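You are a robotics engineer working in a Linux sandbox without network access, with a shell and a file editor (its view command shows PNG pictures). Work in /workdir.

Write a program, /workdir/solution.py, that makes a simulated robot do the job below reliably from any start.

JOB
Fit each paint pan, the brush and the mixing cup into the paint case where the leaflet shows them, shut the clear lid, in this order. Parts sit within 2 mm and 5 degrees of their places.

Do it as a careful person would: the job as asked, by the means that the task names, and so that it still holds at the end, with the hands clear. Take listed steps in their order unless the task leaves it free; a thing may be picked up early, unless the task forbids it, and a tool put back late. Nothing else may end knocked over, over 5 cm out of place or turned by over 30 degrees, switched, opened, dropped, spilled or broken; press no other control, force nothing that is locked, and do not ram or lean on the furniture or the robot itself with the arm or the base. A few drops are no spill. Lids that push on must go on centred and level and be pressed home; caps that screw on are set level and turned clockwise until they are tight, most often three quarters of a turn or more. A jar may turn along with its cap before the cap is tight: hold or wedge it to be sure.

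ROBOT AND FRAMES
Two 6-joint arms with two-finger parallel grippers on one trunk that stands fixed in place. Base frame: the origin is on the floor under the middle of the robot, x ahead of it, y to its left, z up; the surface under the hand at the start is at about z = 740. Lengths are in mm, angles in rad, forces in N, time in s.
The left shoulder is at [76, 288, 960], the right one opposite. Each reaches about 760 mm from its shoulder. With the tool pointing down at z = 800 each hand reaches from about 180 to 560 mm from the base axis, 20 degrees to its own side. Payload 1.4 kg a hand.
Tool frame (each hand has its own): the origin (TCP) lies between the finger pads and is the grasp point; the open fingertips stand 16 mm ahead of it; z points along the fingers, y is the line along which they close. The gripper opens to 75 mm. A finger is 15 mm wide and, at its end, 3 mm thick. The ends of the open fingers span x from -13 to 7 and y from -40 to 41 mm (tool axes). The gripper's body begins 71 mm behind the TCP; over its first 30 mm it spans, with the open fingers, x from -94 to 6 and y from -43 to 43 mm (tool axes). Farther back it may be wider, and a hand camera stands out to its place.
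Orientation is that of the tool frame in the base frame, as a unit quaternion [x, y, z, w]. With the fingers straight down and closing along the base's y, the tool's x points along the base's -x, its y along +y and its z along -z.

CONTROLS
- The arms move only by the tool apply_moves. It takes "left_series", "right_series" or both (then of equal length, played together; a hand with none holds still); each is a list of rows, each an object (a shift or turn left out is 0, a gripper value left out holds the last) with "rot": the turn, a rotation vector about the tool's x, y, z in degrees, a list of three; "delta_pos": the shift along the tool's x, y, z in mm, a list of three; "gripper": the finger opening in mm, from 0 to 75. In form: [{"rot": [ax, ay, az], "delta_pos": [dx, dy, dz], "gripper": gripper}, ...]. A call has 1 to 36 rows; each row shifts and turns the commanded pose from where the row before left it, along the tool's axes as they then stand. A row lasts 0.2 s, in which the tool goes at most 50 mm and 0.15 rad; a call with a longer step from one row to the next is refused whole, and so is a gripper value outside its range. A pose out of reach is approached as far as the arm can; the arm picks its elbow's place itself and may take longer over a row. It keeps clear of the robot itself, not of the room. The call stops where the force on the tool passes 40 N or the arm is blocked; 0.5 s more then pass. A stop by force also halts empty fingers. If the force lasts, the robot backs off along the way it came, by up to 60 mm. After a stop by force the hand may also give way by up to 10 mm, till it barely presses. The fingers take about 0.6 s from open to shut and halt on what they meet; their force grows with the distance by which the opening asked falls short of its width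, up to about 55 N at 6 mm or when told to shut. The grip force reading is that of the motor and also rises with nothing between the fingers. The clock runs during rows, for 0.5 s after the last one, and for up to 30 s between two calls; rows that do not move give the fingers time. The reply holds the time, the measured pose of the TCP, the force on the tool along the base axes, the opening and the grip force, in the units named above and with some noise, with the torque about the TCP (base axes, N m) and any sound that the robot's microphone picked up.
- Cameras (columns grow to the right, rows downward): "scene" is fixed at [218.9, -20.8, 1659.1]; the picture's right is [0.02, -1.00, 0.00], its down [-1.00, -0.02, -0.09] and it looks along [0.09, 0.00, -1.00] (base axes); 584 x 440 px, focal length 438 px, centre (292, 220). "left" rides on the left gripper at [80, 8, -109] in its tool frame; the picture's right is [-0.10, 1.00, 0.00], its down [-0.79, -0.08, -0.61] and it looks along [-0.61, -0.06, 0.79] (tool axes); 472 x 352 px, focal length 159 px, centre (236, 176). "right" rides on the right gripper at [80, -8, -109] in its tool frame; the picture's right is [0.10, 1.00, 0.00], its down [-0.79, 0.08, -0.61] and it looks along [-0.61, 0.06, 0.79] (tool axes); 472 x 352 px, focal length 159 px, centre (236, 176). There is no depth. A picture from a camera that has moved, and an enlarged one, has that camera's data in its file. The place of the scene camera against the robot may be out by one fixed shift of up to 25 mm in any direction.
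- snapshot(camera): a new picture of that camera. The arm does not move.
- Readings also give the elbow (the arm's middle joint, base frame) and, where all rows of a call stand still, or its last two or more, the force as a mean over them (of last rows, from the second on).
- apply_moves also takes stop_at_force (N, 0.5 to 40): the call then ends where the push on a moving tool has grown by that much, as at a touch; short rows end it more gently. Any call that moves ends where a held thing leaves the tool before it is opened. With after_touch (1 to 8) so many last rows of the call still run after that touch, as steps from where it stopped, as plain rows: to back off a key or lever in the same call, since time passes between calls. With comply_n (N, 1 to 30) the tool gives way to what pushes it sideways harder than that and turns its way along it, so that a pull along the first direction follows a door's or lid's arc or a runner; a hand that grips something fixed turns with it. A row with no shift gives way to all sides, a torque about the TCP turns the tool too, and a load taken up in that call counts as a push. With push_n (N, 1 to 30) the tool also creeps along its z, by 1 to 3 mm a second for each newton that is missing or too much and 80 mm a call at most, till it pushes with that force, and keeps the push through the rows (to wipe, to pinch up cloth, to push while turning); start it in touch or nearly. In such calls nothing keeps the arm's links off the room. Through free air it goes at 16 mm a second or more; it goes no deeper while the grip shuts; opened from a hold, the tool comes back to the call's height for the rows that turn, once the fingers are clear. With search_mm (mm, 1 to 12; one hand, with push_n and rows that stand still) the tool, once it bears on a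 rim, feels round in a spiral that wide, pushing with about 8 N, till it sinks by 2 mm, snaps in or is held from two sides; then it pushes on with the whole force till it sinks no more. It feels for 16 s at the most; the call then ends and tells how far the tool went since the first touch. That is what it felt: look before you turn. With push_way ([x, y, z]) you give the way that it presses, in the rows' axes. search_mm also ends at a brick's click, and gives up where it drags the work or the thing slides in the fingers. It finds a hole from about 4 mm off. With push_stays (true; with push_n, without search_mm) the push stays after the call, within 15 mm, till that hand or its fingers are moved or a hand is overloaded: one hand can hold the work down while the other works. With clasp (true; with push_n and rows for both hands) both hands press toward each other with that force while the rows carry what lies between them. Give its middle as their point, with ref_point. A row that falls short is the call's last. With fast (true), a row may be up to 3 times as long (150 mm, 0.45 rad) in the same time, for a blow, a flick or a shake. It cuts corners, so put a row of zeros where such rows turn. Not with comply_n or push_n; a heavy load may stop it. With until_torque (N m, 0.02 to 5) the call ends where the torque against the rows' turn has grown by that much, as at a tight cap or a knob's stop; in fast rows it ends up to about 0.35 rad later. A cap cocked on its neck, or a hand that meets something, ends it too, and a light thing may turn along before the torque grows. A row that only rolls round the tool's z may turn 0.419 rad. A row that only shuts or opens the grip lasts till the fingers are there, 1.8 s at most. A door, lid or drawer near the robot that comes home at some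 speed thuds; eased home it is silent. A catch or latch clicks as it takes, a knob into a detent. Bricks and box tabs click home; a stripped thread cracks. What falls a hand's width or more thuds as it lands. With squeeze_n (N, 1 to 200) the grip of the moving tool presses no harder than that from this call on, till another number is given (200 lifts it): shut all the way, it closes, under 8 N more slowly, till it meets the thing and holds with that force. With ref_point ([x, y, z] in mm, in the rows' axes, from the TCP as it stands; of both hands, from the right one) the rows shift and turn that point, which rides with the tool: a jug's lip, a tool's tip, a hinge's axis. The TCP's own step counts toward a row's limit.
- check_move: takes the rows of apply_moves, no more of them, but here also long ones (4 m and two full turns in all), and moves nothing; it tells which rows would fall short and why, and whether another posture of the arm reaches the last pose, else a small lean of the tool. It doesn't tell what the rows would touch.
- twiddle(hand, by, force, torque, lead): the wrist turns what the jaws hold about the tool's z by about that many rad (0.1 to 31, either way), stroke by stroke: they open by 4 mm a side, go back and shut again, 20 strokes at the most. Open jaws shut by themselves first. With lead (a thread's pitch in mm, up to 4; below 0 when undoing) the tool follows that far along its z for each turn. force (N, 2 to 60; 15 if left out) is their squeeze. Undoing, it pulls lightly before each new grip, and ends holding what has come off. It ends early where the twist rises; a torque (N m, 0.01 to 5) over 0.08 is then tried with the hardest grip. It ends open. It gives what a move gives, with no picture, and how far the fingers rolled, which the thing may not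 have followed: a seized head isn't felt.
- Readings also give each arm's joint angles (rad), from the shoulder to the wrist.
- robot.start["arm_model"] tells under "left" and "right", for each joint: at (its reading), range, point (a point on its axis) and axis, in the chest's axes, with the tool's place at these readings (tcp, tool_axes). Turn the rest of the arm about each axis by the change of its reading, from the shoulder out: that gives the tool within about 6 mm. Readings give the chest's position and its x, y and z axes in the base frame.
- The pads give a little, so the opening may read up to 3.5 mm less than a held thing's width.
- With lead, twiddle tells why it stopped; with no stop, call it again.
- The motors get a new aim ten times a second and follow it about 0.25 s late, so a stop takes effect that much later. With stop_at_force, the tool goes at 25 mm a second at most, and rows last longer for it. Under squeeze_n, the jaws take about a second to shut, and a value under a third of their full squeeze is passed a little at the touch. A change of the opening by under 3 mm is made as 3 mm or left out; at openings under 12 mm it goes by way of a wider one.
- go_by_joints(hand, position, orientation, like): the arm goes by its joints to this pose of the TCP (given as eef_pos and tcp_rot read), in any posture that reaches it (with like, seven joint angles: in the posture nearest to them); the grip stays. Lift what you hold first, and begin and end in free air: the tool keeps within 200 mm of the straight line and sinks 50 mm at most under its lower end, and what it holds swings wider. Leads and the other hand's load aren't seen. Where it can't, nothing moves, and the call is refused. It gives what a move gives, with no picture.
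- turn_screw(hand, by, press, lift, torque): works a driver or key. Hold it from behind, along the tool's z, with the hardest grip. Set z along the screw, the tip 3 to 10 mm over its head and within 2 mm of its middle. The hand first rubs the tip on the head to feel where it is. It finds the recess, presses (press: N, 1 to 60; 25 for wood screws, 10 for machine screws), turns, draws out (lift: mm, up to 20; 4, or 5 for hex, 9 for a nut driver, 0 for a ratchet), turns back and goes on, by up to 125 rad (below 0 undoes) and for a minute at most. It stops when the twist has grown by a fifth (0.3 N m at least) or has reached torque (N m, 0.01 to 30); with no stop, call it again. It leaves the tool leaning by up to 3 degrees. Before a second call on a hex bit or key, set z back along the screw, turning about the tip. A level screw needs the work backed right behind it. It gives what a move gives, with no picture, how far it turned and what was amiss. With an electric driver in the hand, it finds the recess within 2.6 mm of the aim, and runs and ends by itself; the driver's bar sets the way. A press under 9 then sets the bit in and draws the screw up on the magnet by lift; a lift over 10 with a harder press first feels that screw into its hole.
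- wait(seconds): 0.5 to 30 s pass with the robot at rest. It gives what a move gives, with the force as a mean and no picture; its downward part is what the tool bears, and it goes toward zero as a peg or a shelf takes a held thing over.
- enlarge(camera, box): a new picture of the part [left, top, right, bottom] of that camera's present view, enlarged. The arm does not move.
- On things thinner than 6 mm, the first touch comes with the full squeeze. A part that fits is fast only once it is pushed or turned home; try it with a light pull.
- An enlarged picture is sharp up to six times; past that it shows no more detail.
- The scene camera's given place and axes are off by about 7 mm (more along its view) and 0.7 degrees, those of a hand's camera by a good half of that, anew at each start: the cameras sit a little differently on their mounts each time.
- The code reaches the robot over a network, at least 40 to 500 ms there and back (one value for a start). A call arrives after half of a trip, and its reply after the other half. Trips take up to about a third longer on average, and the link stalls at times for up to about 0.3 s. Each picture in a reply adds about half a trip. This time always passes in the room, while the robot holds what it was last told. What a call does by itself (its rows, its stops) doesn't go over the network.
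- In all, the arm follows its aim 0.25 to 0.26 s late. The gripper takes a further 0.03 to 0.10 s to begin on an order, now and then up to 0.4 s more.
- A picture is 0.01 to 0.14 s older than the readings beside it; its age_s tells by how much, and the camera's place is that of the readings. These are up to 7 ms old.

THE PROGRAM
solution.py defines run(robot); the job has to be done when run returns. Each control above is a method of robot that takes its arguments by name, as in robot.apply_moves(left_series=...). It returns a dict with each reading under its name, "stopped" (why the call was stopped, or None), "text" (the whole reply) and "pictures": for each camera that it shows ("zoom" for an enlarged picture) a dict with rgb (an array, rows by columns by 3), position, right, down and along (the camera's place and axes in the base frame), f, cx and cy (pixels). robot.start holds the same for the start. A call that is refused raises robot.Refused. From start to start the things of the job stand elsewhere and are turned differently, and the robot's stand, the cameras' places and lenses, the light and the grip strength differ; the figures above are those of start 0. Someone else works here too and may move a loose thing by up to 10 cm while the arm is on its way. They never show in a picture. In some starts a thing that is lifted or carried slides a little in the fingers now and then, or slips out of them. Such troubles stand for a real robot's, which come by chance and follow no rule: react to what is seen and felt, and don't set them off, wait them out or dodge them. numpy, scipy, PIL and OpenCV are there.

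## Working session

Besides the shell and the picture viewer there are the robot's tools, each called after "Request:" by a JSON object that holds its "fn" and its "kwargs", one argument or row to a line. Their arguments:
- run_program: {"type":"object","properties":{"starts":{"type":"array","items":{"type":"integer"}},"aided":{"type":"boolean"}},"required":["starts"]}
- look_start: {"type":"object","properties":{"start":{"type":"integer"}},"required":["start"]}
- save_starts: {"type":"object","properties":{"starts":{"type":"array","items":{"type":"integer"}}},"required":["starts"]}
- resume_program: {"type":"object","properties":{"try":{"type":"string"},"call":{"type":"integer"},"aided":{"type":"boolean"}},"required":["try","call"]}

Start 0 reads:
t: 0.0
left_eef_pos: [324.5, 83.0, 955.1]
left_tcp_rot: [0.003, 1.0, 0.003, 0.004]
left_wrist_force: [-0.5, 0.1, -0.1]
left_torque: [0.03, -0.02, 0.03]
left_opening: 75.0
left_grip_force: 0.0
left_joint angles: [0.618, 0.408, 0.0, 1.428, 1.304, 1.581, 0.613]
left_elbow: [162.0, 227.9, 1202.0]
right_eef_pos: [330.2, -213.8, 977.8]
right_tcp_rot: [-0.003, 1.0, 0.006, -0.001]
right_wrist_force: [-0.1, -0.4, 0.1]
right_torque: [0.02, -0.03, 0.03]
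right_opening: 75.0
right_grip_force: 0.0
right_joint angles: [0.262, 0.204, 0.0, 1.609, 1.326, 1.559, 0.257]
right_elbow: [131.0, -280.9, 1219.1]
chest position: [0.2, -0.2, 960.1]
chest axes: [[1.0, 0.0, 0.0], [0.0, 1.0, 0.0], [0.0, 0.0, 1.0]]
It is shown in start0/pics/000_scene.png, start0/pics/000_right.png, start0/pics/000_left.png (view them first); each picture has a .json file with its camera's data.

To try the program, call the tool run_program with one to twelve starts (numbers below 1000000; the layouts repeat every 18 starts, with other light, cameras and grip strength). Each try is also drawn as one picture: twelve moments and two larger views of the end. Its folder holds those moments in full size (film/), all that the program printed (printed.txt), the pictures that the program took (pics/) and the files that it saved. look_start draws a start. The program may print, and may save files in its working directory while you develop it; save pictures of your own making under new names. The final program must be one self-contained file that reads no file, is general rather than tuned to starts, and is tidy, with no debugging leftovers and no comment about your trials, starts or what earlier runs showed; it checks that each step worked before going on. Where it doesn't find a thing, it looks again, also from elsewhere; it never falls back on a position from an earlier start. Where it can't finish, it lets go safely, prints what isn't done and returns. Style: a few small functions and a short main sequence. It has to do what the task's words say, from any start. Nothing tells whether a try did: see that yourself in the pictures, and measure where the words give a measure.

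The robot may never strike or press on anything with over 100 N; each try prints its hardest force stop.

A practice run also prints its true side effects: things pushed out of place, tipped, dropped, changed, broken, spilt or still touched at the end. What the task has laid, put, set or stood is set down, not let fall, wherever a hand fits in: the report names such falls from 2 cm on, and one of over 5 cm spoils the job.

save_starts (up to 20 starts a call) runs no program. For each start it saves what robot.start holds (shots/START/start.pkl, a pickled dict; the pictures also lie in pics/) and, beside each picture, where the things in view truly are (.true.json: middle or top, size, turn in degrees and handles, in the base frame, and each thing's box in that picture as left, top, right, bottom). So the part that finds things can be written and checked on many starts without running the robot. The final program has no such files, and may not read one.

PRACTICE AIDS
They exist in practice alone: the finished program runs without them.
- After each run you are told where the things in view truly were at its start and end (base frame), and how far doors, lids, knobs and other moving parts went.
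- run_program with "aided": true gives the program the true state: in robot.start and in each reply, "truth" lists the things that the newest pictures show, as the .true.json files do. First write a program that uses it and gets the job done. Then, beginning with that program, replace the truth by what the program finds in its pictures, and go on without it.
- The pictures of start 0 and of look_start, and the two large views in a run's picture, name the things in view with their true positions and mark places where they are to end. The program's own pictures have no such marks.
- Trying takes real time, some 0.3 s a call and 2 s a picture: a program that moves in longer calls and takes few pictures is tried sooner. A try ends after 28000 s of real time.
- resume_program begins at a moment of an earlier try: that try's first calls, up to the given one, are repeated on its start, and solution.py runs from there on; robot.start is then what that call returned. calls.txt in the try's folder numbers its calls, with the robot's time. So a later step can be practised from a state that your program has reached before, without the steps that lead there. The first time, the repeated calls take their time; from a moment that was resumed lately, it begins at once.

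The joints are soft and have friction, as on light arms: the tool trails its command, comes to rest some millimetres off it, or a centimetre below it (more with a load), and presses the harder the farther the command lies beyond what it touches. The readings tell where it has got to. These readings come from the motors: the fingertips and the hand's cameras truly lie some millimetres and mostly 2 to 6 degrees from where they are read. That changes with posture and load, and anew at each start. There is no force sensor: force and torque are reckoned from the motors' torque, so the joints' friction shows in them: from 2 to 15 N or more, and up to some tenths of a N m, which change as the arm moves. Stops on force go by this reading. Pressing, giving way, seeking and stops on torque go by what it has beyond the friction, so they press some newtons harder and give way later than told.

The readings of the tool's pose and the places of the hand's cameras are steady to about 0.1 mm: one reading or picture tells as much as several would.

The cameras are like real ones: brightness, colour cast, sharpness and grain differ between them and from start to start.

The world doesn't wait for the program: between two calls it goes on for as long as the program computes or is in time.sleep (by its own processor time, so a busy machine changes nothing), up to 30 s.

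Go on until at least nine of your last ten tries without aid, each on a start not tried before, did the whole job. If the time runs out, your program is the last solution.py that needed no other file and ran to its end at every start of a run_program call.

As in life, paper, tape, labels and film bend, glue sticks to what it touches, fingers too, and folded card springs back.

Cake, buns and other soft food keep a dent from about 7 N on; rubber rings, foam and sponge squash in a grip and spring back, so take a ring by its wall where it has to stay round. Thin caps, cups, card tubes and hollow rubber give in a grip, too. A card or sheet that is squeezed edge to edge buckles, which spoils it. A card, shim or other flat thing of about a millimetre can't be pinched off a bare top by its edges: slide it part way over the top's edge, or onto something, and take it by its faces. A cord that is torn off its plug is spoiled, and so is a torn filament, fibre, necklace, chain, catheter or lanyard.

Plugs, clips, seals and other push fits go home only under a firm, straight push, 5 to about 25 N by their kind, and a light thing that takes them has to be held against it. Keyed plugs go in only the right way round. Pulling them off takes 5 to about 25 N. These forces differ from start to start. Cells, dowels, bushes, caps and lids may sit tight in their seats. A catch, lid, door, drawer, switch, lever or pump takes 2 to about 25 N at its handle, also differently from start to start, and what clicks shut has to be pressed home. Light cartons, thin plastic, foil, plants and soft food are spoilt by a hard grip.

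```bash
cd /workdir; ls -laR . | head -50; cat start0/pics/*.json; nproc; python3 -c "import cv2, scipy, numpy; print(cv2.__version__, scipy.__version__, numpy.__version__)"
```

```text
.:
total 16
drwxr-xr-x  4 agent agent 4096 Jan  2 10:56 .
drwxr-xr-x 22 root  root  4096 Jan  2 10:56 ..
drwxr-xr-x  2 agent agent 4096 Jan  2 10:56 pics
drwxr-xr-x  3 agent agent 4096 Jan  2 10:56 start0

./pics:
total 8
drwxr-xr-x 2 agent agent 4096 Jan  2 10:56 .
drwxr-xr-x 4 agent agent 4096 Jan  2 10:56 ..

./start0:
total 12
drwxr-xr-x 3 agent agent 4096 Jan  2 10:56 .
drwxr-xr-x 4 agent agent 4096 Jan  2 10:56 ..
drwxr-xr-x 2 agent agent 4096 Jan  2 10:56 pics

./start0/pics:
total 792
drwxr-xr-x 2 agent agent   4096 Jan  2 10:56 .
drwxr-xr-x 3 agent agent   4096 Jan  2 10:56 ..
-rw-r--r-- 1 agent agent    195 Jan  1  1970 000_left.json
-rw-r--r-- 1 agent agent 201886 Jan  1  1970 000_left.png
-rw-r--r-- 1 agent agent    197 Jan  1  1970 000_right.json
-rw-r--r-- 1 agent agent 236619 Jan  1  1970 000_right.png
-rw-r--r-- 1 agent agent    195 Jan  1  1970 000_scene.json
-rw-r--r-- 1 agent agent 346459 Jan  1  1970 000_scene.png
{"position": [243.4, 90.3, 1064.6], "right": [0.1026, 0.9947, 0.0055], "down": [0.7811, -0.084, 0.6187], "along": [0.6159, -0.0591, -0.7856], "f": 158.7, "cx": 236.0, "cy": 176.0, "age_s": 0.102}{"position": [249.9, -222.7, 1087.0], "right": [-0.1032, 0.9946, 0.0104], "down": [0.7866, 0.0752, 0.6128], "along": [0.6088, 0.0715, -0.7901], "f": 158.7, "cx": 236.0, "cy": 176.0, "age_s": 0.097}{"position": [218.9, -20.8, 1659.1], "right": [0.0199, -0.9998, 0.0], "down": [-0.9958, -0.0198, -0.0896], "along": [0.0896, 0.0018, -0.996], "f": 438.1, "cx": 292.0, "cy": 220.0, "age_s": 0.073}2
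4.12.0 1.16.1 2.3.5
```

View /workdir/start0/pics/000_scene.png

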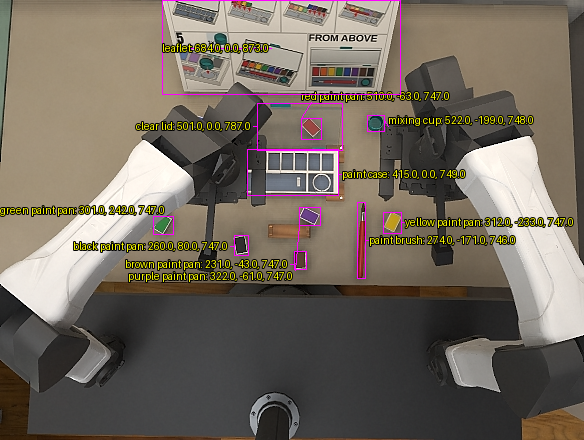

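View /workdir/start0/pics/000_right.png

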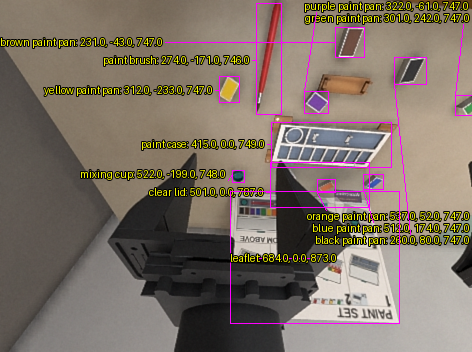

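View /workdir/start0/pics/000_left.png

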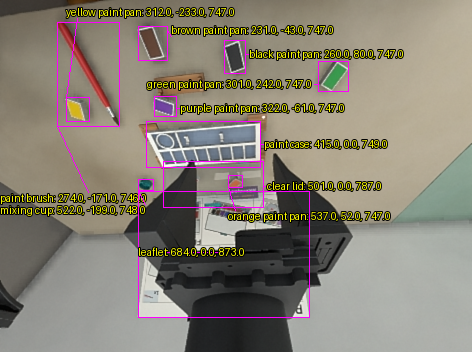

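Request:
{"fn": "save_starts", "kwargs": {
  "starts": [0,1,2,3,4,5,6,7,8,9,10,11,12,13,14,15,16,17]
}}

```text
shots/0: start.pkl, pics/000_scene.true.json, pics/000_right.true.json, pics/000_left.true.json
shots/1: start.pkl, pics/000_scene.true.json, pics/000_right.true.json, pics/000_left.true.json
shots/2: start.pkl, pics/000_scene.true.json, pics/000_right.true.json, pics/000_left.true.json
shots/3: start.pkl, pics/000_scene.true.json, pics/000_right.true.json, pics/000_left.true.json
shots/4: start.pkl, pics/000_scene.true.json, pics/000_right.true.json, pics/000_left.true.json
shots/5: start.pkl, pics/000_scene.true.json, pics/000_right.true.json, pics/000_left.true.json
shots/6: start.pkl, pics/000_scene.true.json, pics/000_right.true.json, pics/000_left.true.json
shots/7: start.pkl, pics/000_scene.true.json, pics/000_right.true.json, pics/000_left.true.json
shots/8: start.pkl, pics/000_scene.true.json, pics/000_right.true.json, pics/000_left.true.json
shots/9: start.pkl, pics/000_scene.true.json, pics/000_right.true.json, pics/000_left.true.json
shots/10: start.pkl, pics/000_scene.true.json, pics/000_right.true.json, pics/000_left.true.json
shots/11: start.pkl, pics/000_scene.true.json, pics/000_right.true.json, pics/000_left.true.json
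shots/12: start.pkl, pics/000_scene.true.json, pics/000_right.true.json, pics/000_left.true.json
shots/13: start.pkl, pics/000_scene.true.json, pics/000_right.true.json, pics/000_left.true.json
shots/14: start.pkl, pics/000_scene.true.json, pics/000_right.true.json, pics/000_left.true.json
shots/15: start.pkl, pics/000_scene.true.json, pics/000_right.true.json, pics/000_left.true.json
shots/16: start.pkl, pics/000_scene.true.json, pics/000_right.true.json, pics/000_left.true.json
shots/17: start.pkl, pics/000_scene.true.json, pics/000_right.true.json, pics/000_left.true.json
```

Request:
{"fn": "look_start", "kwargs": {
  "start": 1
}}

```text
t: 0.0
left_eef_pos: [271.4, 33.8, 987.8]
left_tcp_rot: [0.005, 1.0, -0.002, 0.007]
left_wrist_force: [-0.5, -0.4, -0.8]
left_torque: [0.01, -0.01, 0.02]
left_opening: 75.0
left_grip_force: 0.1
left_joint angles: [0.81, 0.37, 0.0, 1.351, 1.41, 1.578, 0.799]
left_elbow: [139.0, 216.0, 1205.8]
right_eef_pos: [330.7, -214.4, 955.0]
right_tcp_rot: [-0.002, 1.0, 0.005, 0.002]
right_wrist_force: [0.2, -0.6, -0.6]
right_torque: [0.01, -0.01, -0.03]
right_opening: 75.0
right_grip_force: 0.0
right_joint angles: [0.26, 0.204, 0.0, 1.698, 1.232, 1.56, 0.257]
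right_elbow: [130.9, -281.0, 1219.3]
chest position: [-0.1, -0.0, 960.1]
chest axes: [[1.0, 0.0, 0.0], [0.0, 1.0, 0.0], [0.0, 0.0, 1.0]]
pictures: runs/002_start1/pics/000_scene.png, runs/002_start1/pics/000_right.png, runs/002_start1/pics/000_left.png
```

```bash
cd /workdir; ls shots/0 shots/0/pics; cat shots/0/pics/000_scene.true.json; echo; python3 -c "
import pickle
d=pickle.load(open('shots/0/start.pkl','rb'))
for k,v in d.items():
    if k=='pictures':
        for c,p in v.items(): print(c,{a:(b if a!='rgb' else b.shape) for a,b in p.items()})
    else: print(k,v)
"
```

```text
shots/0:
pics
start.pkl

shots/0/pics:
000_left.json
000_left.png
000_left.true.json
000_right.json
000_right.png
000_right.true.json
000_scene.json
000_scene.png
000_scene.true.json
{"time_s": 0.0, "things": [{"name": "red paint pan", "centre": [510.0, -63.0, 747.0], "size": [24.0, 36.0, 15.0], "yaw": -46.0, "tilt": 0, "foot_top_z": [740.0, 755.0], "box": [301, 118, 321, 139]}, {"name": "orange paint pan", "centre": [537.0, 52.0, 747.0], "size": [24.0, 36.0, 15.0], "yaw": -134.0, "tilt": 0, "foot_top_z": [740.0, 755.0]}, {"name": "yellow paint pan", "centre": [312.0, -233.0, 747.0], "size": [24.0, 36.0, 15.0], "yaw": 64.0, "tilt": 0, "foot_top_z": [740.0, 755.0], "box": [383, 212, 401, 233]}, {"name": "green paint pan", "centre": [301.0, 242.0, 747.0], "size": [24.0, 36.0, 15.0], "yaw": 61.0, "tilt": 0, "foot_top_z": [740.0, 755.0], "box": [153, 216, 173, 234]}, {"name": "blue paint pan", "centre": [512.0, 174.0, 747.0], "size": [24.0, 36.0, 15.0], "yaw": -106.0, "tilt": 0, "foot_top_z": [740.0, 755.0]}, {"name": "purple paint pan", "centre": [322.0, -61.0, 747.0], "size": [24.0, 36.0, 15.0], "yaw": 155.0, "tilt": 0, "foot_top_z": [740.0, 755.0], "box": [299, 207, 320, 225]}, {"name": "brown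 paint pan", "centre": [231.0, -43.0, 747.0], "size": [24.0, 36.0, 15.0], "yaw": 94.0, "tilt": 0, "foot_top_z": [740.0, 755.0], "box": [294, 251, 306, 269]}, {"name": "black paint pan", "centre": [260.0, 80.0, 747.0], "size": [24.0, 36.0, 15.0], "yaw": 101.0, "tilt": 0, "foot_top_z": [740.0, 755.0], "box": [234, 235, 248, 255]}, {"name": "paint brush", "centre": [274.0, -171.0, 746.0], "size": [158.0, 12.0, 12.0], "yaw": 177.0, "tilt": 0, "foot_top_z": [740.0, 752.0], "box": [357, 202, 365, 278]}, {"name": "mixing cup", "centre": [522.0, -199.0, 748.0], "size": [32.0, 32.0, 16.0], "yaw": 110.0, "tilt": 0, "foot_top_z": [740.0, 756.0], "box": [367, 115, 384, 131]}, {"name": "clear lid", "centre": [501.0, 0.0, 787.0], "moves": "turns", "axis": [0.0, 1.0, 0.0], "pivot": [463.0, 0.0, 756.0], "now": 130.0, "shut_open": [0.0, 130.0], "box": [257, 103, 342, 150]}, {"name": "paint case", "centre": [415.0, 0.0, 749.0], "size": [240.0, 92.0, 19.0], "yaw": -90.0, "tilt": 0, "foot_top_z": [740.0, 759.0], "box": [247, 149, 338, 195]}, {"name": "leaflet", "centre": [684.0, 0.0, 873.0], "size": [420.0, 193.0, 265.0], "yaw": -90.0, "tilt": 0, "foot_top_z": [740.0, 1005.0], "box": [162, 0, 400, 94]}]}
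stopped None
text t: 0.0
left_eef_pos: [324.5, 83.0, 955.1]
left_tcp_rot: [0.003, 1.0, 0.003, 0.004]
left_wrist_force: [-0.5, 0.1, -0.1]
left_torque: [0.03, -0.02, 0.03]
left_opening: 75.0
left_grip_force: 0.0
left_joint angles: [0.618, 0.408, 0.0, 1.428, 1.304, 1.581, 0.613]
left_elbow: [162.0, 227.9, 1202.0]
right_eef_pos: [330.2, -213.8, 977.8]
right_tcp_rot: [-0.003, 1.0, 0.006, -0.001]
right_wrist_force: [-0.1, -0.4, 0.1]
right_torque: [0.02, -0.03, 0.03]
right_opening: 75.0
right_grip_force: 0.0
right_joint angles: [0.262, 0.204, 0.0, 1.609, 1.326, 1.559, 0.257]
right_elbow: [131.0, -280.9, 1219.1]
chest position: [0.2, -0.2, 960.1]
chest axes: [[1.0, 0.0, 0.0], [0.0, 1.0, 0.0], [0.0, 0.0, 1.0]]
t 0.0
left_eef_pos [324.5, 83.0, 955.1]
left_tcp_rot [0.003, 1.0, 0.003, 0.004]
left_wrist_force [-0.5, 0.1, -0.1]
left_torque [0.03, -0.02, 0.03]
left_opening 75.0
left_grip_force 0.0
left_joint angles [0.618, 0.408, 0.0, 1.428, 1.304, 1.581, 0.613]
left_elbow [162.0, 227.9, 1202.0]
right_eef_pos [330.2, -213.8, 977.8]
right_tcp_rot [-0.003, 1.0, 0.006, -0.001]
right_wrist_force [-0.1, -0.4, 0.1]
right_torque [0.02, -0.03, 0.03]
right_opening 75.0
right_grip_force 0.0
right_joint angles [0.262, 0.204, 0.0, 1.609, 1.326, 1.559, 0.257]
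right_elbow [131.0, -280.9, 1219.1]
chest position [0.2, -0.2, 960.1]
chest axes [[1.0, 0.0, 0.0], [0.0, 1.0, 0.0], [0.0, 0.0, 1.0]]
scene {'position': array([ 218.9,  -20.8, 1659.1]), 'right': array([ 0.0199, -0.9998,  0.    ]), 'down': array([-0.9958, -0.0198, -0.0896]), 'along': array([ 0.0896,  0.0018, -0.996 ]), 'f': 438.1, 'cx': 292.0, 'cy': 220.0, 'age_s': 0.073, 'rgb': (440, 584, 3)}
right {'position': array([ 249.9, -222.7, 1087. ]), 'right': array([-0.1032,  0.9946,  0.0104]), 'down': array([0.7866, 0.0752, 0.6128]), 'along': array([ 0.6088,  0.0715, -0.7901]), 'f': 158.7, 'cx': 236.0, 'cy': 176.0, 'age_s': 0.097, 'rgb': (352, 472, 3)}
left {'position': array([ 243.4,   90.3, 1064.6]), 'right': array([0.1026, 0.9947, 0.0055]), 'down': array([ 0.7811, -0.084 ,  0.6187]), 'along': array([ 0.6159, -0.0591, -0.7856]), 'f': 158.7, 'cx': 236.0, 'cy': 176.0, 'age_s': 0.102, 'rgb': (352, 472, 3)}
arm_model {'left': {'at': [0.6175, 0.40876, 0.0, 1.42803, 1.30306, 1.5804, 0.61261], 'range': [[-2.58309, 3.01942], [-1.53589, 2.05949], [0.0, 0.0], [0.03491, 3.05433], [-1.53589, 1.53589], [0.03491, 3.10669], [-2.05949, 2.05949]], 'point': [[60.0, 300.0, -40.9], [76.3, 288.4, 0.0], [76.3, 288.4, 0.0], [161.9, 227.6, 242.2], [367.4, 81.6, 235.7], [399.8, 58.7, 161.8], [367.8, 81.8, 126.4]], 'axis': [[0.0, 0.0, -1.0], [0.579, 0.8153, 0.0], [0.0, 0.0, 0.0], [0.579, 0.8153, 0.0], [0.579, 0.8153, 0.0], [0.8153, -0.579, 0.0018], [-0.007, -0.0068, 1.0]], 'slides': [False, False, False, False, False, False, False], 'tcp': [324.7, 82.9, -4.9], 'tool_axes': [[-1.0, 0.005, -0.007], [0.0049, 1.0, 0.0068], [0.007, 0.0068, -1.0]]}, 'right': {'at': [0.2625, 0.20351, 0.0, 1.60954, 1.32697, 1.55788, 0.25691], 'range': [[-2.58309, 3.01942], [-1.53589, 2.05949], [0.0, 0.0], [0.03491, 3.05433],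 [-1.53589, 1.53589], [0.03491, 3.10669], [-2.05949, 2.05949]], 'point': [[60.0, -300.0, -40.9], [79.3, -294.8, 0.0], [79.3, -294.8, 0.0], [130.8, -280.9, 258.6], [374.4, -215.5, 258.0], [412.7, -205.2, 184.1], [374.5, -215.0, 148.7]], 'axis': [[0.0, 0.0, 1.0], [-0.2596, 0.9657, 0.0], [0.0, 0.0, 0.0], [-0.2596, 0.9657, 0.0], [-0.2596, 0.9657, 0.0], [-0.9657, -0.2596, -0.0015], [-0.0019, 0.0128, -0.9999]], 'slides': [False, False, False, False, False, False, False], 'tcp': [330.2, -213.6, 17.8], 'tool_axes': [[-1.0, -0.0058, 0.0018], [-0.0057, 0.9999, 0.0128], [-0.0019, 0.0128, -0.9999]]}}
```

View /workdir/runs/002_start1/pics/000_scene.png

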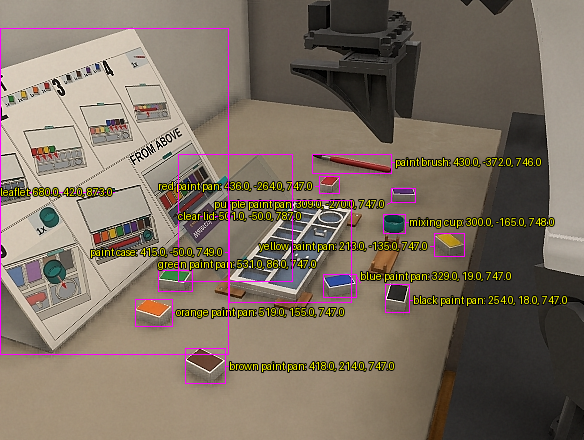

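```bash
cd /workdir; mkdir -p dev view; cat > dev/mont.py <<'E'
import pickle, numpy as np, cv2, json
ims=[]
for s in range(18):
    d=pickle.load(open(f'shots/{s}/start.pkl','rb'))
    p=d['pictures']['scene']
    im=p['rgb'][:,:,::-1].copy()
    cv2.putText(im,str(s),(5,25),0,0.9,(0,255,255),2)
    ims.append(im)
    print(s,p['position'],p['along'],p['f'],im.shape, d['pictures']['left']['f'],d['pictures']['left']['rgb'].shape, d['left_eef_pos'], d['right_eef_pos'], d['chest position'])
for k in range(3):
    H=max(i.shape[0] for i in ims);W=max(i.shape[1] for i in ims)
    M=np.zeros((2*H,3*W,3),np.uint8)
    for j in range(6):
        im=ims[k*6+j]; M[(j//3)*H:(j//3)*H+im.shape[0],(j%3)*W:(j%3)*W+im.shape[1]]=im
    cv2.imwrite(f'view/m{k}.png',M)
for s in range(18):
    t=json.load(open(f'shots/{s}/pics/000_scene.true.json'))
    print(s)
    for th in t['things']:
        print('   ',th['name'],th.get('centre'),th.get('size'),th.get('yaw'),th.get('pivot',''),th.get('axis',''),th.get('now',''))
E
python3 dev/mont.py
```

```text
0 [ 218.9  -20.8 1659.1] [ 0.0896  0.0018 -0.996 ] 438.1 (440, 584, 3) 158.7 (352, 472, 3) [324.5, 83.0, 955.1] [330.2, -213.8, 977.8] [0.2, -0.2, 960.1]
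1 [ 158.1  642.6 1211.3] [ 0.3153 -0.8257 -0.4678] 604.4 (440, 584, 3) 158.7 (352, 472, 3) [271.4, 33.8, 987.8] [330.7, -214.4, 955.0] [-0.1, -0.0, 960.1]
2 [  13.4 1155.8 1485.3] [ 0.2155 -0.8006 -0.5591] 604.4 (440, 584, 3) 158.7 (352, 472, 3) [264.1, 294.1, 984.7] [270.9, -25.6, 955.6] [0.0, 0.0, 960.0]
3 [ 184.6  629.8 1450.6] [ 0.336  -0.6292 -0.7008] 492.2 (440, 584, 3) 158.7 (352, 472, 3) [298.5, 145.6, 1024.0] [323.3, -76.5, 955.1] [0.0, 0.1, 960.1]
4 [ 203.7  746.3 1285.6] [ 0.2399 -0.8043 -0.5436] 522.5 (440, 584, 3) 158.7 (352, 472, 3) [310.6, 116.4, 954.9] [302.2, -138.8, 990.9] [-0.1, 0.1, 960.1]
5 [ 198.8  691.8 1289.3] [ 0.2808 -0.7599 -0.5862] 555.5 (440, 584, 3) 158.7 (352, 472, 3) [309.1, 122.8, 991.5] [255.4, -89.1, 1018.4] [-0.2, 0.1, 960.0]
6 [ 117.6 1027.3 1489. ] [ 0.2288 -0.8039 -0.549 ] 604.4 (440, 584, 3) 158.7 (352, 472, 3) [375.1, 213.7, 955.0] [282.4, -432.4, 955.3] [0.0, 0.0, 960.0]
7 [ 253.6  758.3 1397.2] [ 0.1291 -0.6931 -0.7091] 559.6 (440, 584, 3) 158.7 (352, 472, 3) [269.1, 290.5, 953.8] [309.4, -368.2, 950.7] [0.1, 0.1, 960.0]
8 [ -61.2  823.  1130.8] [ 0.5322 -0.7708 -0.3503] 604.4 (440, 584, 3) 158.7 (352, 472, 3) [372.9, 293.7, 955.1] [321.0, -80.8, 956.0] [-0.2, -0.0, 960.0]
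9 [  63.6  298.1 2058.9] [ 0.2355 -0.1419 -0.9615] 604.4 (440, 584, 3) 158.7 (352, 472, 3) [345.2, 194.0, 954.9] [302.9, -138.0, 954.8] [-0.0, 0.1, 960.0]
10 [ 278.1  807.2 1308. ] [ 0.1217 -0.7967 -0.592 ] 538.5 (440, 584, 3) 158.7 (352, 472, 3) [370.3, 218.0, 955.1] [266.8, -55.3, 994.4] [-0.1, 0.1, 960.1]
11 [  29.   697.5 1227.1] [ 0.3995 -0.7765 -0.4873] 591.7 (440, 584, 3) 158.7 (352, 472, 3) [261.9, 85.1, 1017.4] [290.4, -161.8, 999.3] [-0.0, -0.1, 959.9]
12 [ 206.4  867.1 1311.9] [ 0.1517 -0.8201 -0.5518] 522.5 (440, 584, 3) 158.7 (352, 472, 3) [300.5, 256.9, 981.4] [270.5, -25.9, 955.6] [0.0, -0.1, 960.1]
13 [ 165.   -96.3 1728.5] [ 0.1848  0.1736 -0.9673] 597.0 (440, 584, 3) 158.7 (352, 472, 3) [319.4, 232.8, 1001.8] [251.4, -100.5, 1011.8] [-0.1, -0.1, 960.1]
14 [ 127.   192.3 1742.2] [ 0.1242 -0.1013 -0.9871] 516.0 (440, 584, 3) 158.7 (352, 472, 3) [318.1, 237.1, 954.4] [310.5, -122.0, 955.5] [0.0, 0.0, 960.1]
15 [ 151.7  214.7 1686.9] [ 0.2049 -0.2202 -0.9537] 536.6 (440, 584, 3) 158.7 (352, 472, 3) [339.7, 205.1, 954.9] [316.4, -99.8, 956.6] [-0.0, 0.1, 959.8]
16 [ 134.8  779.3 1309.3] [ 0.3689 -0.7795 -0.5063] 604.4 (440, 584, 3) 158.7 (352, 472, 3) [305.6, 127.2, 955.5] [304.5, -133.7, 954.5] [0.1, -0.0, 960.0]
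17 [  92.1  978.7 1596.6] [ 0.3513 -0.7176 -0.6014] 604.4 (440, 584, 3) 158.7 (352, 472, 3) [331.6, 216.4, 993.3] [288.1, -416.7, 951.2] [-0.1, 0.1, 960.1]
0
    red paint pan [510.0, -63.0, 747.0] [24.0, 36.0, 15.0] -46.0   
    orange paint pan [537.0, 52.0, 747.0] [24.0, 36.0, 15.0] -134.0   
    yellow paint pan [312.0, -233.0, 747.0] [24.0, 36.0, 15.0] 64.0   
    green paint pan [301.0, 242.0, 747.0] [24.0, 36.0, 15.0] 61.0   
    blue paint pan [512.0, 174.0, 747.0] [24.0, 36.0, 15.0] -106.0   
    purple paint pan [322.0, -61.0, 747.0] [24.0, 36.0, 15.0] 155.0   
    brown paint pan [231.0, -43.0, 747.0] [24.0, 36.0, 15.0] 94.0   
    black paint pan [260.0, 80.0, 747.0] [24.0, 36.0, 15.0] 101.0   
    paint brush [274.0, -171.0, 746.0] [158.0, 12.0, 12.0] 177.0   
    mixing cup [522.0, -199.0, 748.0] [32.0, 32.0, 16.0] 110.0   
    clear lid [501.0, 0.0, 787.0] None None [463.0, 0.0, 756.0] [0.0, 1.0, 0.0] 130.0
    paint case [415.0, 0.0, 749.0] [240.0, 92.0, 19.0] -90.0   
    leaflet [684.0, 0.0, 873.0] [420.0, 193.0, 265.0] -90.0   
1
    red paint pan [436.0, -264.0, 747.0] [24.0, 36.0, 15.0] 178.0   
    orange paint pan [519.0, 155.0, 747.0] [24.0, 36.0, 15.0] -94.0   
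    yellow paint pan [213.0, -135.0, 747.0] [24.0, 36.0, 15.0] 44.0   
    green paint pan [531.0, 86.0, 747.0] [24.0, 36.0, 15.0] -81.0   
    blue paint pan [329.0, 19.0, 747.0] [24.0, 36.0, 15.0] -52.0   
    purple paint pan [309.0, -270.0, 747.0] [24.0, 36.0, 15.0] -70.0   
    brown paint pan [418.0, 214.0, 747.0] [24.0, 36.0, 15.0] -103.0   
    black paint pan [254.0, 18.0, 747.0] [24.0, 36.0, 15.0] 4.0   
    paint brush [430.0, -372.0, 746.0] [158.0, 12.0, 12.0] 175.0   
    mixing cup [300.0, -165.0, 748.0] [32.0, 32.0, 16.0] -140.0   
    clear lid [501.0, -50.0, 787.0] None None [463.0, -50.0, 756.0] [0.0, 1.0, 0.0] 130.0
    paint case [415.0, -50.0, 749.0] [240.0, 92.0, 19.0] -90.0   
    leaflet [680.0, 42.0, 873.0] [420.0, 193.0, 265.0] -91.0   
2
    red paint pan [228.0, 178.0, 747.0] [24.0, 36.0, 15.0] 28.0   
    orange paint pan [367.0, 303.0, 747.0] [24.0, 36.0, 15.0] 79.0   
    yellow paint pan [508.0, -58.0, 747.0] [24.0, 36.0, 15.0] -94.0   
    green paint pan [283.0, 266.0, 747.0] [24.0, 36.0, 15.0] 55.0   
    blue paint pan [488.0, 371.0, 747.0] [24.0, 36.0, 15.0] -43.0   
    purple paint pan [379.0, -191.0, 747.0] [24.0, 36.0, 15.0] 147.0   
    brown paint pan [213.0, 8.0, 747.0] [24.0, 36.0, 15.0] 60.0   
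    black paint pan [354.0, 450.0, 747.0] [24.0, 36.0, 15.0] -80.0   
    paint brush [231.0, 427.0, 746.0] [158.0, 12.0, 12.0] 112.0   
    mixing cup [318.0, -161.0, 748.0] [32.0, 32.0, 16.0] 64.0   
    clear lid [501.0, 100.0, 787.0] None None [463.0, 100.0, 756.0] [0.0, 1.0, 0.0] 130.0
    paint case [415.0, 100.0, 749.0] [240.0, 92.0, 19.0] -90.0   
    leaflet [684.0, 100.0, 873.0] [420.0, 193.0, 265.0] -90.0   
3
    red paint pan [676.0, -118.0, 747.0] [24.0, 36.0, 15.0] -171.0   
    orange paint pan [560.0, 370.0, 747.0] [24.0, 36.0, 15.0] -172.0   
    yellow paint pan [338.0, -68.0, 747.0] [24.0, 36.0, 15.0] 4.0   
    green paint pan [498.0, 310.0, 747.0] [24.0, 36.0, 15.0] 92.0   
    blue paint pan [348.0, 272.0, 747.0] [24.0, 36.0, 15.0] 53.0   
    purple paint pan [400.0, -109.0, 747.0] [24.0, 36.0, 15.0] 35.0   
    brown paint pan [314.0, 164.0, 747.0] [24.0, 36.0, 15.0] -82.0   
    black paint pan [390.0, 354.0, 747.0] [24.0, 36.0, 15.0] -149.0   
    paint brush [461.0, -179.0, 746.0] [158.0, 12.0, 12.0] 80.0   
    mixing cup [308.0, -222.0, 748.0] [32.0, 32.0, 16.0] -74.0   
    clear lid [551.0, 100.0, 787.0] None None [513.0, 100.0, 756.0] [0.0, 1.0, 0.0] 130.0
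    paint case [465.0, 100.0, 749.0] [240.0, 92.0, 19.0] -90.0   
4
    red paint pan [415.0, -240.0, 747.0] [24.0, 36.0, 15.0] -28.0   
    orange paint pan [346.0, 118.0, 747.0] [24.0, 36.0, 15.0] -9.0   
    yellow paint pan [402.0, -176.0, 747.0] [24.0, 36.0, 15.0] -44.0   
    green paint pan [382.0, 26.0, 747.0] [24.0, 36.0, 15.0] 139.0   
    blue paint pan [309.0, 211.0, 747.0] [24.0, 36.0, 15.0] 37.0   
    purple paint pan [477.0, -303.0, 747.0] [24.0, 36.0, 15.0] 7.0   
    brown paint pan [465.0, 193.0, 747.0] [24.0, 36.0, 15.0] 41.0   
    black paint pan [397.0, 361.0, 747.0] [24.0, 36.0, 15.0] -126.0   
    paint brush [572.0, -205.0, 746.0] [158.0, 12.0, 12.0] 84.0   
    mixing cup [272.0, -121.0, 748.0] [32.0, 32.0, 16.0] 94.0   
    clear lid [551.0, 0.0, 787.0] None None [513.0, 0.0, 756.0] [0.0, 1.0, 0.0] 130.0
    paint case [465.0, 0.0, 749.0] [240.0, 92.0, 19.0] -90.0   
    leaflet [717.0, 42.0, 873.0] [420.0, 193.0, 265.0] -93.0   
5
    red paint pan [338.0, -190.0, 747.0] [24.0, 36.0, 15.0] -169.0   
    orange paint pan [285.0, 299.0, 747.0] [24.0, 36.0, 15.0] 119.0   
    yellow paint pan [461.0, -303.0, 747.0] [24.0, 36.0, 15.0] 62.0   
    green paint pan [566.0, 20.0, 747.0] [24.0, 36.0, 15.0] 171.0   
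    blue paint pan [536.0, 287.0, 747.0] [24.0, 36.0, 15.0] -50.0   
    purple paint pan [594.0, -80.0, 747.0] [24.0, 36.0, 15.0] -57.0   
    brown paint pan [343.0, 97.0, 747.0] [24.0, 36.0, 15.0] 169.0   
    black paint pan [379.0, 173.0, 747.0] [24.0, 36.0, 15.0] 90.0   
    paint brush [504.0, 199.0, 746.0] [158.0, 12.0, 12.0] 176.0   
    mixing cup [450.0, -216.0, 748.0] [32.0, 32.0, 16.0] 144.0   
    clear lid [551.0, 0.0, 787.0] None None [513.0, 0.0, 756.0] [0.0, 1.0, 0.0] 130.0
    paint case [465.0, 0.0, 749.0] [240.0, 92.0, 19.0] -90.0   
6
    red paint pan [336.0, -126.0, 747.0] [24.0, 36.0, 15.0] 61.0   
    orange paint pan [371.0, 318.0, 747.0] [24.0, 36.0, 15.0] -157.0   
    yellow paint pan [579.0, -67.0, 747.0] [24.0, 36.0, 15.0] 177.0   
    green paint pan [478.0, 382.0, 747.0] [24.0, 36.0, 15.0] -74.0   
    blue paint pan [490.0, 312.0, 747.0] [24.0, 36.0, 15.0] 42.0   
    purple paint pan [418.0, -235.0, 747.0] [24.0, 36.0, 15.0] -34.0   
    brown paint pan [346.0, 208.0, 747.0] [24.0, 36.0, 15.0] -119.0   
    black paint pan [548.0, 334.0, 747.0] [24.0, 36.0, 15.0] 51.0   
    paint brush [406.0, -92.0, 746.0] [158.0, 12.0, 12.0] -86.0   
    mixing cup [472.0, -154.0, 748.0] [32.0, 32.0, 16.0] 121.0   
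    clear lid [601.0, 100.0, 787.0] None None [563.0, 100.0, 756.0] [0.0, 1.0, 0.0] 130.0
    paint case [515.0, 100.0, 749.0] [240.0, 92.0, 19.0] -90.0   
    leaflet [750.0, 121.0, 873.0] [420.0, 193.0, 265.0] -88.0   
7
    red paint pan [260.0, 117.0, 747.0] [24.0, 36.0, 15.0] -9.0   
    orange paint pan [360.0, 260.0, 747.0] [24.0, 36.0, 15.0] -128.0   
    yellow paint pan [367.0, -9.0, 747.0] [24.0, 36.0, 15.0] 75.0   
    green paint pan [513.0, 416.0, 747.0] [24.0, 36.0, 15.0] -36.0   
    blue paint pan [570.0, 381.0, 747.0] [24.0, 36.0, 15.0] 8.0   
    purple paint pan [458.0, -143.0, 747.0] [24.0, 36.0, 15.0] 122.0   
    brown paint pan [371.0, 436.0, 747.0] [24.0, 36.0, 15.0] -169.0   
    black paint pan [436.0, 299.0, 747.0] [24.0, 36.0, 15.0] 25.0   
    paint brush [347.0, 375.0, 746.0] [158.0, 12.0, 12.0] -166.0   
    mixing cup [672.0, -130.0, 748.0] [32.0, 32.0, 16.0] -179.0   
    clear lid [551.0, 100.0, 787.0] None None [513.0, 100.0, 756.0] [0.0, 1.0, 0.0] 130.0
    paint case [465.0, 100.0, 749.0] [240.0, 92.0, 19.0] -90.0   
8
    red paint pan [471.0, -209.0, 747.0] [24.0, 36.0, 15.0] -151.0   
    orange paint pan [340.0, 222.0, 747.0] [24.0, 36.0, 15.0] -85.0   
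    yellow paint pan [367.0, -271.0, 747.0] [24.0, 36.0, 15.0] -174.0   
    green paint pan [225.0, 319.0, 747.0] [24.0, 36.0, 15.0] -36.0   
    blue paint pan [348.0, 454.0, 747.0] [24.0, 36.0, 15.0] -120.0   
    purple paint pan [224.0, 64.0, 747.0] [24.0, 36.0, 15.0] 0.0   
    brown paint pan [210.0, 220.0, 747.0] [24.0, 36.0, 15.0] -40.0   
    black paint pan [326.0, 363.0, 747.0] [24.0, 36.0, 15.0] -90.0   
    paint brush [440.0, 293.0, 746.0] [158.0, 12.0, 12.0] -60.0   
    mixing cup [289.0, -169.0, 748.0] [32.0, 32.0, 16.0] 97.0   
    clear lid [501.0, 50.0, 787.0] None None [463.0, 50.0, 756.0] [0.0, 1.0, 0.0] 130.0
    paint case [415.0, 50.0, 749.0] [240.0, 92.0, 19.0] -90.0   
    leaflet [646.0, 99.0, 873.0] [420.0, 193.0, 265.0] -91.0   
9
    red paint pan [324.0, -91.0, 747.0] [24.0, 36.0, 15.0] 38.0   
    orange paint pan [361.0, 424.0, 747.0] [24.0, 36.0, 15.0] -52.0   
    yellow paint pan [309.0, -206.0, 747.0] [24.0, 36.0, 15.0] 171.0   
    green paint pan [621.0, 367.0, 747.0] [24.0, 36.0, 15.0] 112.0   
    blue paint pan [382.0, -12.0, 747.0] [24.0, 36.0, 15.0] 173.0   
    purple paint pan [472.0, -193.0, 747.0] [24.0, 36.0, 15.0] 68.0   
    brown paint pan [467.0, 259.0, 747.0] [24.0, 36.0, 15.0] -10.0   
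    black paint pan [375.0, 119.0, 747.0] [24.0, 36.0, 15.0] -122.0   
    paint brush [279.0, 118.0, 746.0] [158.0, 12.0, 12.0] -119.0   
    mixing cup [373.0, 51.0, 748.0] [32.0, 32.0, 16.0] 133.0   
    clear lid [551.0, 50.0, 787.0] None None [513.0, 50.0, 756.0] [0.0, 1.0, 0.0] 130.0
    paint case [465.0, 50.0, 749.0] [240.0, 92.0, 19.0] -90.0   
    leaflet [665.0, 30.0, 873.0] [420.0, 193.0, 265.0] -99.0   
10
    red paint pan [370.0, -3.0, 747.0] [24.0, 36.0, 15.0] -177.0   
    orange paint pan [483.0, 336.0, 747.0] [24.0, 36.0, 15.0] -148.0   
    yellow paint pan [310.0, -103.0, 747.0] [24.0, 36.0, 15.0] -5.0   
    green paint pan [282.0, 312.0, 747.0] [24.0, 36.0, 15.0] -27.0   
    blue paint pan [305.0, 175.0, 747.0] [24.0, 36.0, 15.0] -154.0   
    purple paint pan [406.0, -227.0, 747.0] [24.0, 36.0, 15.0] 74.0   
    brown paint pan [290.0, 76.0, 747.0] [24.0, 36.0, 15.0] 98.0   
    black paint pan [380.0, 231.0, 747.0] [24.0, 36.0, 15.0] 81.0   
    paint brush [429.0, 378.0, 746.0] [158.0, 12.0, 12.0] -55.0   
    mixing cup [566.0, -96.0, 748.0] [32.0, 32.0, 16.0] -67.0   
    clear lid [551.0, 50.0, 787.0] None None [513.0, 50.0, 756.0] [0.0, 1.0, 0.0] 130.0
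    paint case [465.0, 50.0, 749.0] [240.0, 92.0, 19.0] -90.0   
    leaflet [720.0, 42.0, 873.0] [420.0, 193.0, 265.0] -93.0   
11
    red paint pan [475.0, -245.0, 747.0] [24.0, 36.0, 15.0] 2.0   
    orange paint pan [271.0, 298.0, 747.0] [24.0, 36.0, 15.0] -95.0   
    yellow paint pan [326.0, -32.0, 747.0] [24.0, 36.0, 15.0] 60.0   
    green paint pan [476.0, 129.0, 747.0] [24.0, 36.0, 15.0] -31.0   
    blue paint pan [320.0, 115.0, 747.0] [24.0, 36.0, 15.0] -163.0   
    purple paint pan [519.0, -172.0, 747.0] [24.0, 36.0, 15.0] -8.0   
    brown paint pan [287.0, 220.0, 747.0] [24.0, 36.0, 15.0] -75.0   
    black paint pan [542.0, 281.0, 747.0] [24.0, 36.0, 15.0] -142.0   
    paint brush [309.0, -349.0, 746.0] [158.0, 12.0, 12.0] 82.0   
    mixing cup [309.0, -168.0, 748.0] [32.0, 32.0, 16.0] -179.0   
    clear lid [501.0, -50.0, 787.0] None None [463.0, -50.0, 756.0] [0.0, 1.0, 0.0] 130.0
    paint case [415.0, -50.0, 749.0] [240.0, 92.0, 19.0] -90.0   
    leaflet [684.0, -50.0, 873.0] [420.0, 193.0, 265.0] -90.0   
12
    red paint pan [616.0, -98.0, 747.0] [24.0, 36.0, 15.0] -161.0   
    orange paint pan [335.0, 327.0, 747.0] [24.0, 36.0, 15.0] -50.0   
    yellow paint pan [280.0, -157.0, 747.0] [24.0, 36.0, 15.0] 168.0   
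    green paint pan [436.0, 464.0, 747.0] [24.0, 36.0, 15.0] -153.0   
    blue paint pan [328.0, 255.0, 747.0] [24.0, 36.0, 15.0] -172.0   
    purple paint pan [312.0, -89.0, 747.0] [24.0, 36.0, 15.0] 137.0   
    brown paint pan [493.0, 281.0, 747.0] [24.0, 36.0, 15.0] -2.0   
    black paint pan [334.0, 173.0, 747.0] [24.0, 36.0, 15.0] -48.0   
    paint brush [262.0, 198.0, 746.0] [158.0, 12.0, 12.0] 93.0   
    mixing cup [462.0, -112.0, 748.0] [32.0, 32.0, 16.0] -74.0   
    clear lid [551.0, 100.0, 787.0] None None [513.0, 100.0, 756.0] [0.0, 1.0, 0.0] 130.0
    paint case [465.0, 100.0, 749.0] [240.0, 92.0, 19.0] -90.0   
    leaflet [706.0, 179.0, 873.0] [420.0, 193.0, 265.0] -97.0   
13
    red paint pan [269.0, 57.0, 747.0] [24.0, 36.0, 15.0] 9.0   
    orange paint pan [542.0, 111.0, 747.0] [24.0, 36.0, 15.0] -50.0   
    yellow paint pan [448.0, -236.0, 747.0] [24.0, 36.0, 15.0] 6.0   
    green paint pan [416.0, 324.0, 747.0] [24.0, 36.0, 15.0] -33.0   
    blue paint pan [403.0, 243.0, 747.0] [24.0, 36.0, 15.0] 121.0   
    purple paint pan [370.0, -336.0, 747.0] [24.0, 36.0, 15.0] -85.0   
    brown paint pan [265.0, 218.0, 747.0] [24.0, 36.0, 15.0] 96.0   
    black paint pan [572.0, 254.0, 747.0] [24.0, 36.0, 15.0] -8.0   
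    paint brush [263.0, 147.0, 746.0] [158.0, 12.0, 12.0] 156.0   
    mixing cup [348.0, -233.0, 748.0] [32.0, 32.0, 16.0] 28.0   
    clear lid [501.0, 0.0, 787.0] None None [463.0, 0.0, 756.0] [0.0, 1.0, 0.0] 130.0
    paint case [415.0, 0.0, 749.0] [240.0, 92.0, 19.0] -90.0   
14
    red paint pan [305.0, -52.0, 747.0] [24.0, 36.0, 15.0] 31.0   
    orange paint pan [250.0, 296.0, 747.0] [24.0, 36.0, 15.0] 83.0   
    yellow paint pan [425.0, -205.0, 747.0] [24.0, 36.0, 15.0] -85.0   
    green paint pan [332.0, 160.0, 747.0] [24.0, 36.0, 15.0] -80.0   
    blue paint pan [225.0, 180.0, 747.0] [24.0, 36.0, 15.0] -57.0   
    purple paint pan [327.0, 20.0, 747.0] [24.0, 36.0, 15.0] 162.0   
    brown paint pan [540.0, 340.0, 747.0] [24.0, 36.0, 15.0] -22.0   
    black paint pan [487.0, 339.0, 747.0] [24.0, 36.0, 15.0] -78.0   
    paint brush [297.0, -183.0, 746.0] [158.0, 12.0, 12.0] -105.0   
    mixing cup [372.0, -139.0, 748.0] [32.0, 32.0, 16.0] 2.0   
    clear lid [501.0, 100.0, 787.0] None None [463.0, 100.0, 756.0] [0.0, 1.0, 0.0] 130.0
    paint case [415.0, 100.0, 749.0] [240.0, 92.0, 19.0] -90.0   
    leaflet [621.0, -29.0, 873.0] [420.0, 193.0, 265.0] -101.0   
15
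    red paint pan [425.0, -189.0, 747.0] [24.0, 36.0, 15.0] -162.0   
    orange paint pan [358.0, 406.0, 747.0] [24.0, 36.0, 15.0] 133.0   
    yellow paint pan [438.0, -109.0, 747.0] [24.0, 36.0, 15.0] 90.0   
    green paint pan [464.0, 288.0, 747.0] [24.0, 36.0, 15.0] -108.0   
    blue paint pan [357.0, 195.0, 747.0] [24.0, 36.0, 15.0] -133.0   
    purple paint pan [564.0, -149.0, 747.0] [24.0, 36.0, 15.0] 76.0   
    brown paint pan [523.0, 386.0, 747.0] [24.0, 36.0, 15.0] 33.0   
    black paint pan [270.0, 51.0, 747.0] [24.0, 36.0, 15.0] 26.0   
    paint brush [316.0, -159.0, 746.0] [158.0, 12.0, 12.0] -122.0   
    mixing cup [327.0, -26.0, 748.0] [32.0, 32.0, 16.0] 164.0   
    clear lid [551.0, 100.0, 787.0] None None [513.0, 100.0, 756.0] [0.0, 1.0, 0.0] 130.0
    paint case [465.0, 100.0, 749.0] [240.0, 92.0, 19.0] -90.0   
    leaflet [710.0, 84.0, 873.0] [420.0, 193.0, 265.0] -89.0   
16
    red paint pan [408.0, -188.0, 747.0] [24.0, 36.0, 15.0] -31.0   
    orange paint pan [399.0, 209.0, 747.0] [24.0, 36.0, 15.0] 142.0   
    yellow paint pan [339.0, 116.0, 747.0] [24.0, 36.0, 15.0] 130.0   
    green paint pan [374.0, 31.0, 747.0] [24.0, 36.0, 15.0] -151.0   
    blue paint pan [470.0, 208.0, 747.0] [24.0, 36.0, 15.0] 80.0   
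    purple paint pan [254.0, -19.0, 747.0] [24.0, 36.0, 15.0] -109.0   
    brown paint pan [276.0, 219.0, 747.0] [24.0, 36.0, 15.0] -28.0   
    black paint pan [570.0, 383.0, 747.0] [24.0, 36.0, 15.0] -175.0   
    paint brush [315.0, -193.0, 746.0] [158.0, 12.0, 12.0] 70.0   
    mixing cup [491.0, -221.0, 748.0] [32.0, 32.0, 16.0] 14.0   
    clear lid [551.0, 0.0, 787.0] None None [513.0, 0.0, 756.0] [0.0, 1.0, 0.0] 130.0
    paint case [465.0, 0.0, 749.0] [240.0, 92.0, 19.0] -90.0   
17
    red paint pan [633.0, -203.0, 747.0] [24.0, 36.0, 15.0] 163.0   
    orange paint pan [415.0, 197.0, 747.0] [24.0, 36.0, 15.0] -80.0   
    yellow paint pan [486.0, -123.0, 747.0] [24.0, 36.0, 15.0] 175.0   
    green paint pan [602.0, 303.0, 747.0] [24.0, 36.0, 15.0] 25.0   
    blue paint pan [429.0, 371.0, 747.0] [24.0, 36.0, 15.0] 100.0   
    purple paint pan [389.0, 3.0, 747.0] [24.0, 36.0, 15.0] -86.0   
    brown paint pan [518.0, 291.0, 747.0] [24.0, 36.0, 15.0] 49.0   
    black paint pan [481.0, 165.0, 747.0] [24.0, 36.0, 15.0] 45.0   
    paint brush [428.0, 283.0, 746.0] [158.0, 12.0, 12.0] -35.0   
    mixing cup [718.0, -247.0, 748.0] [32.0, 32.0, 16.0] 65.0   
    clear lid [651.0, 100.0, 787.0] None None [613.0, 100.0, 756.0] [0.0, 1.0, 0.0] 130.0
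    paint case [565.0, 100.0, 749.0] [240.0, 92.0, 19.0] -90.0   
```

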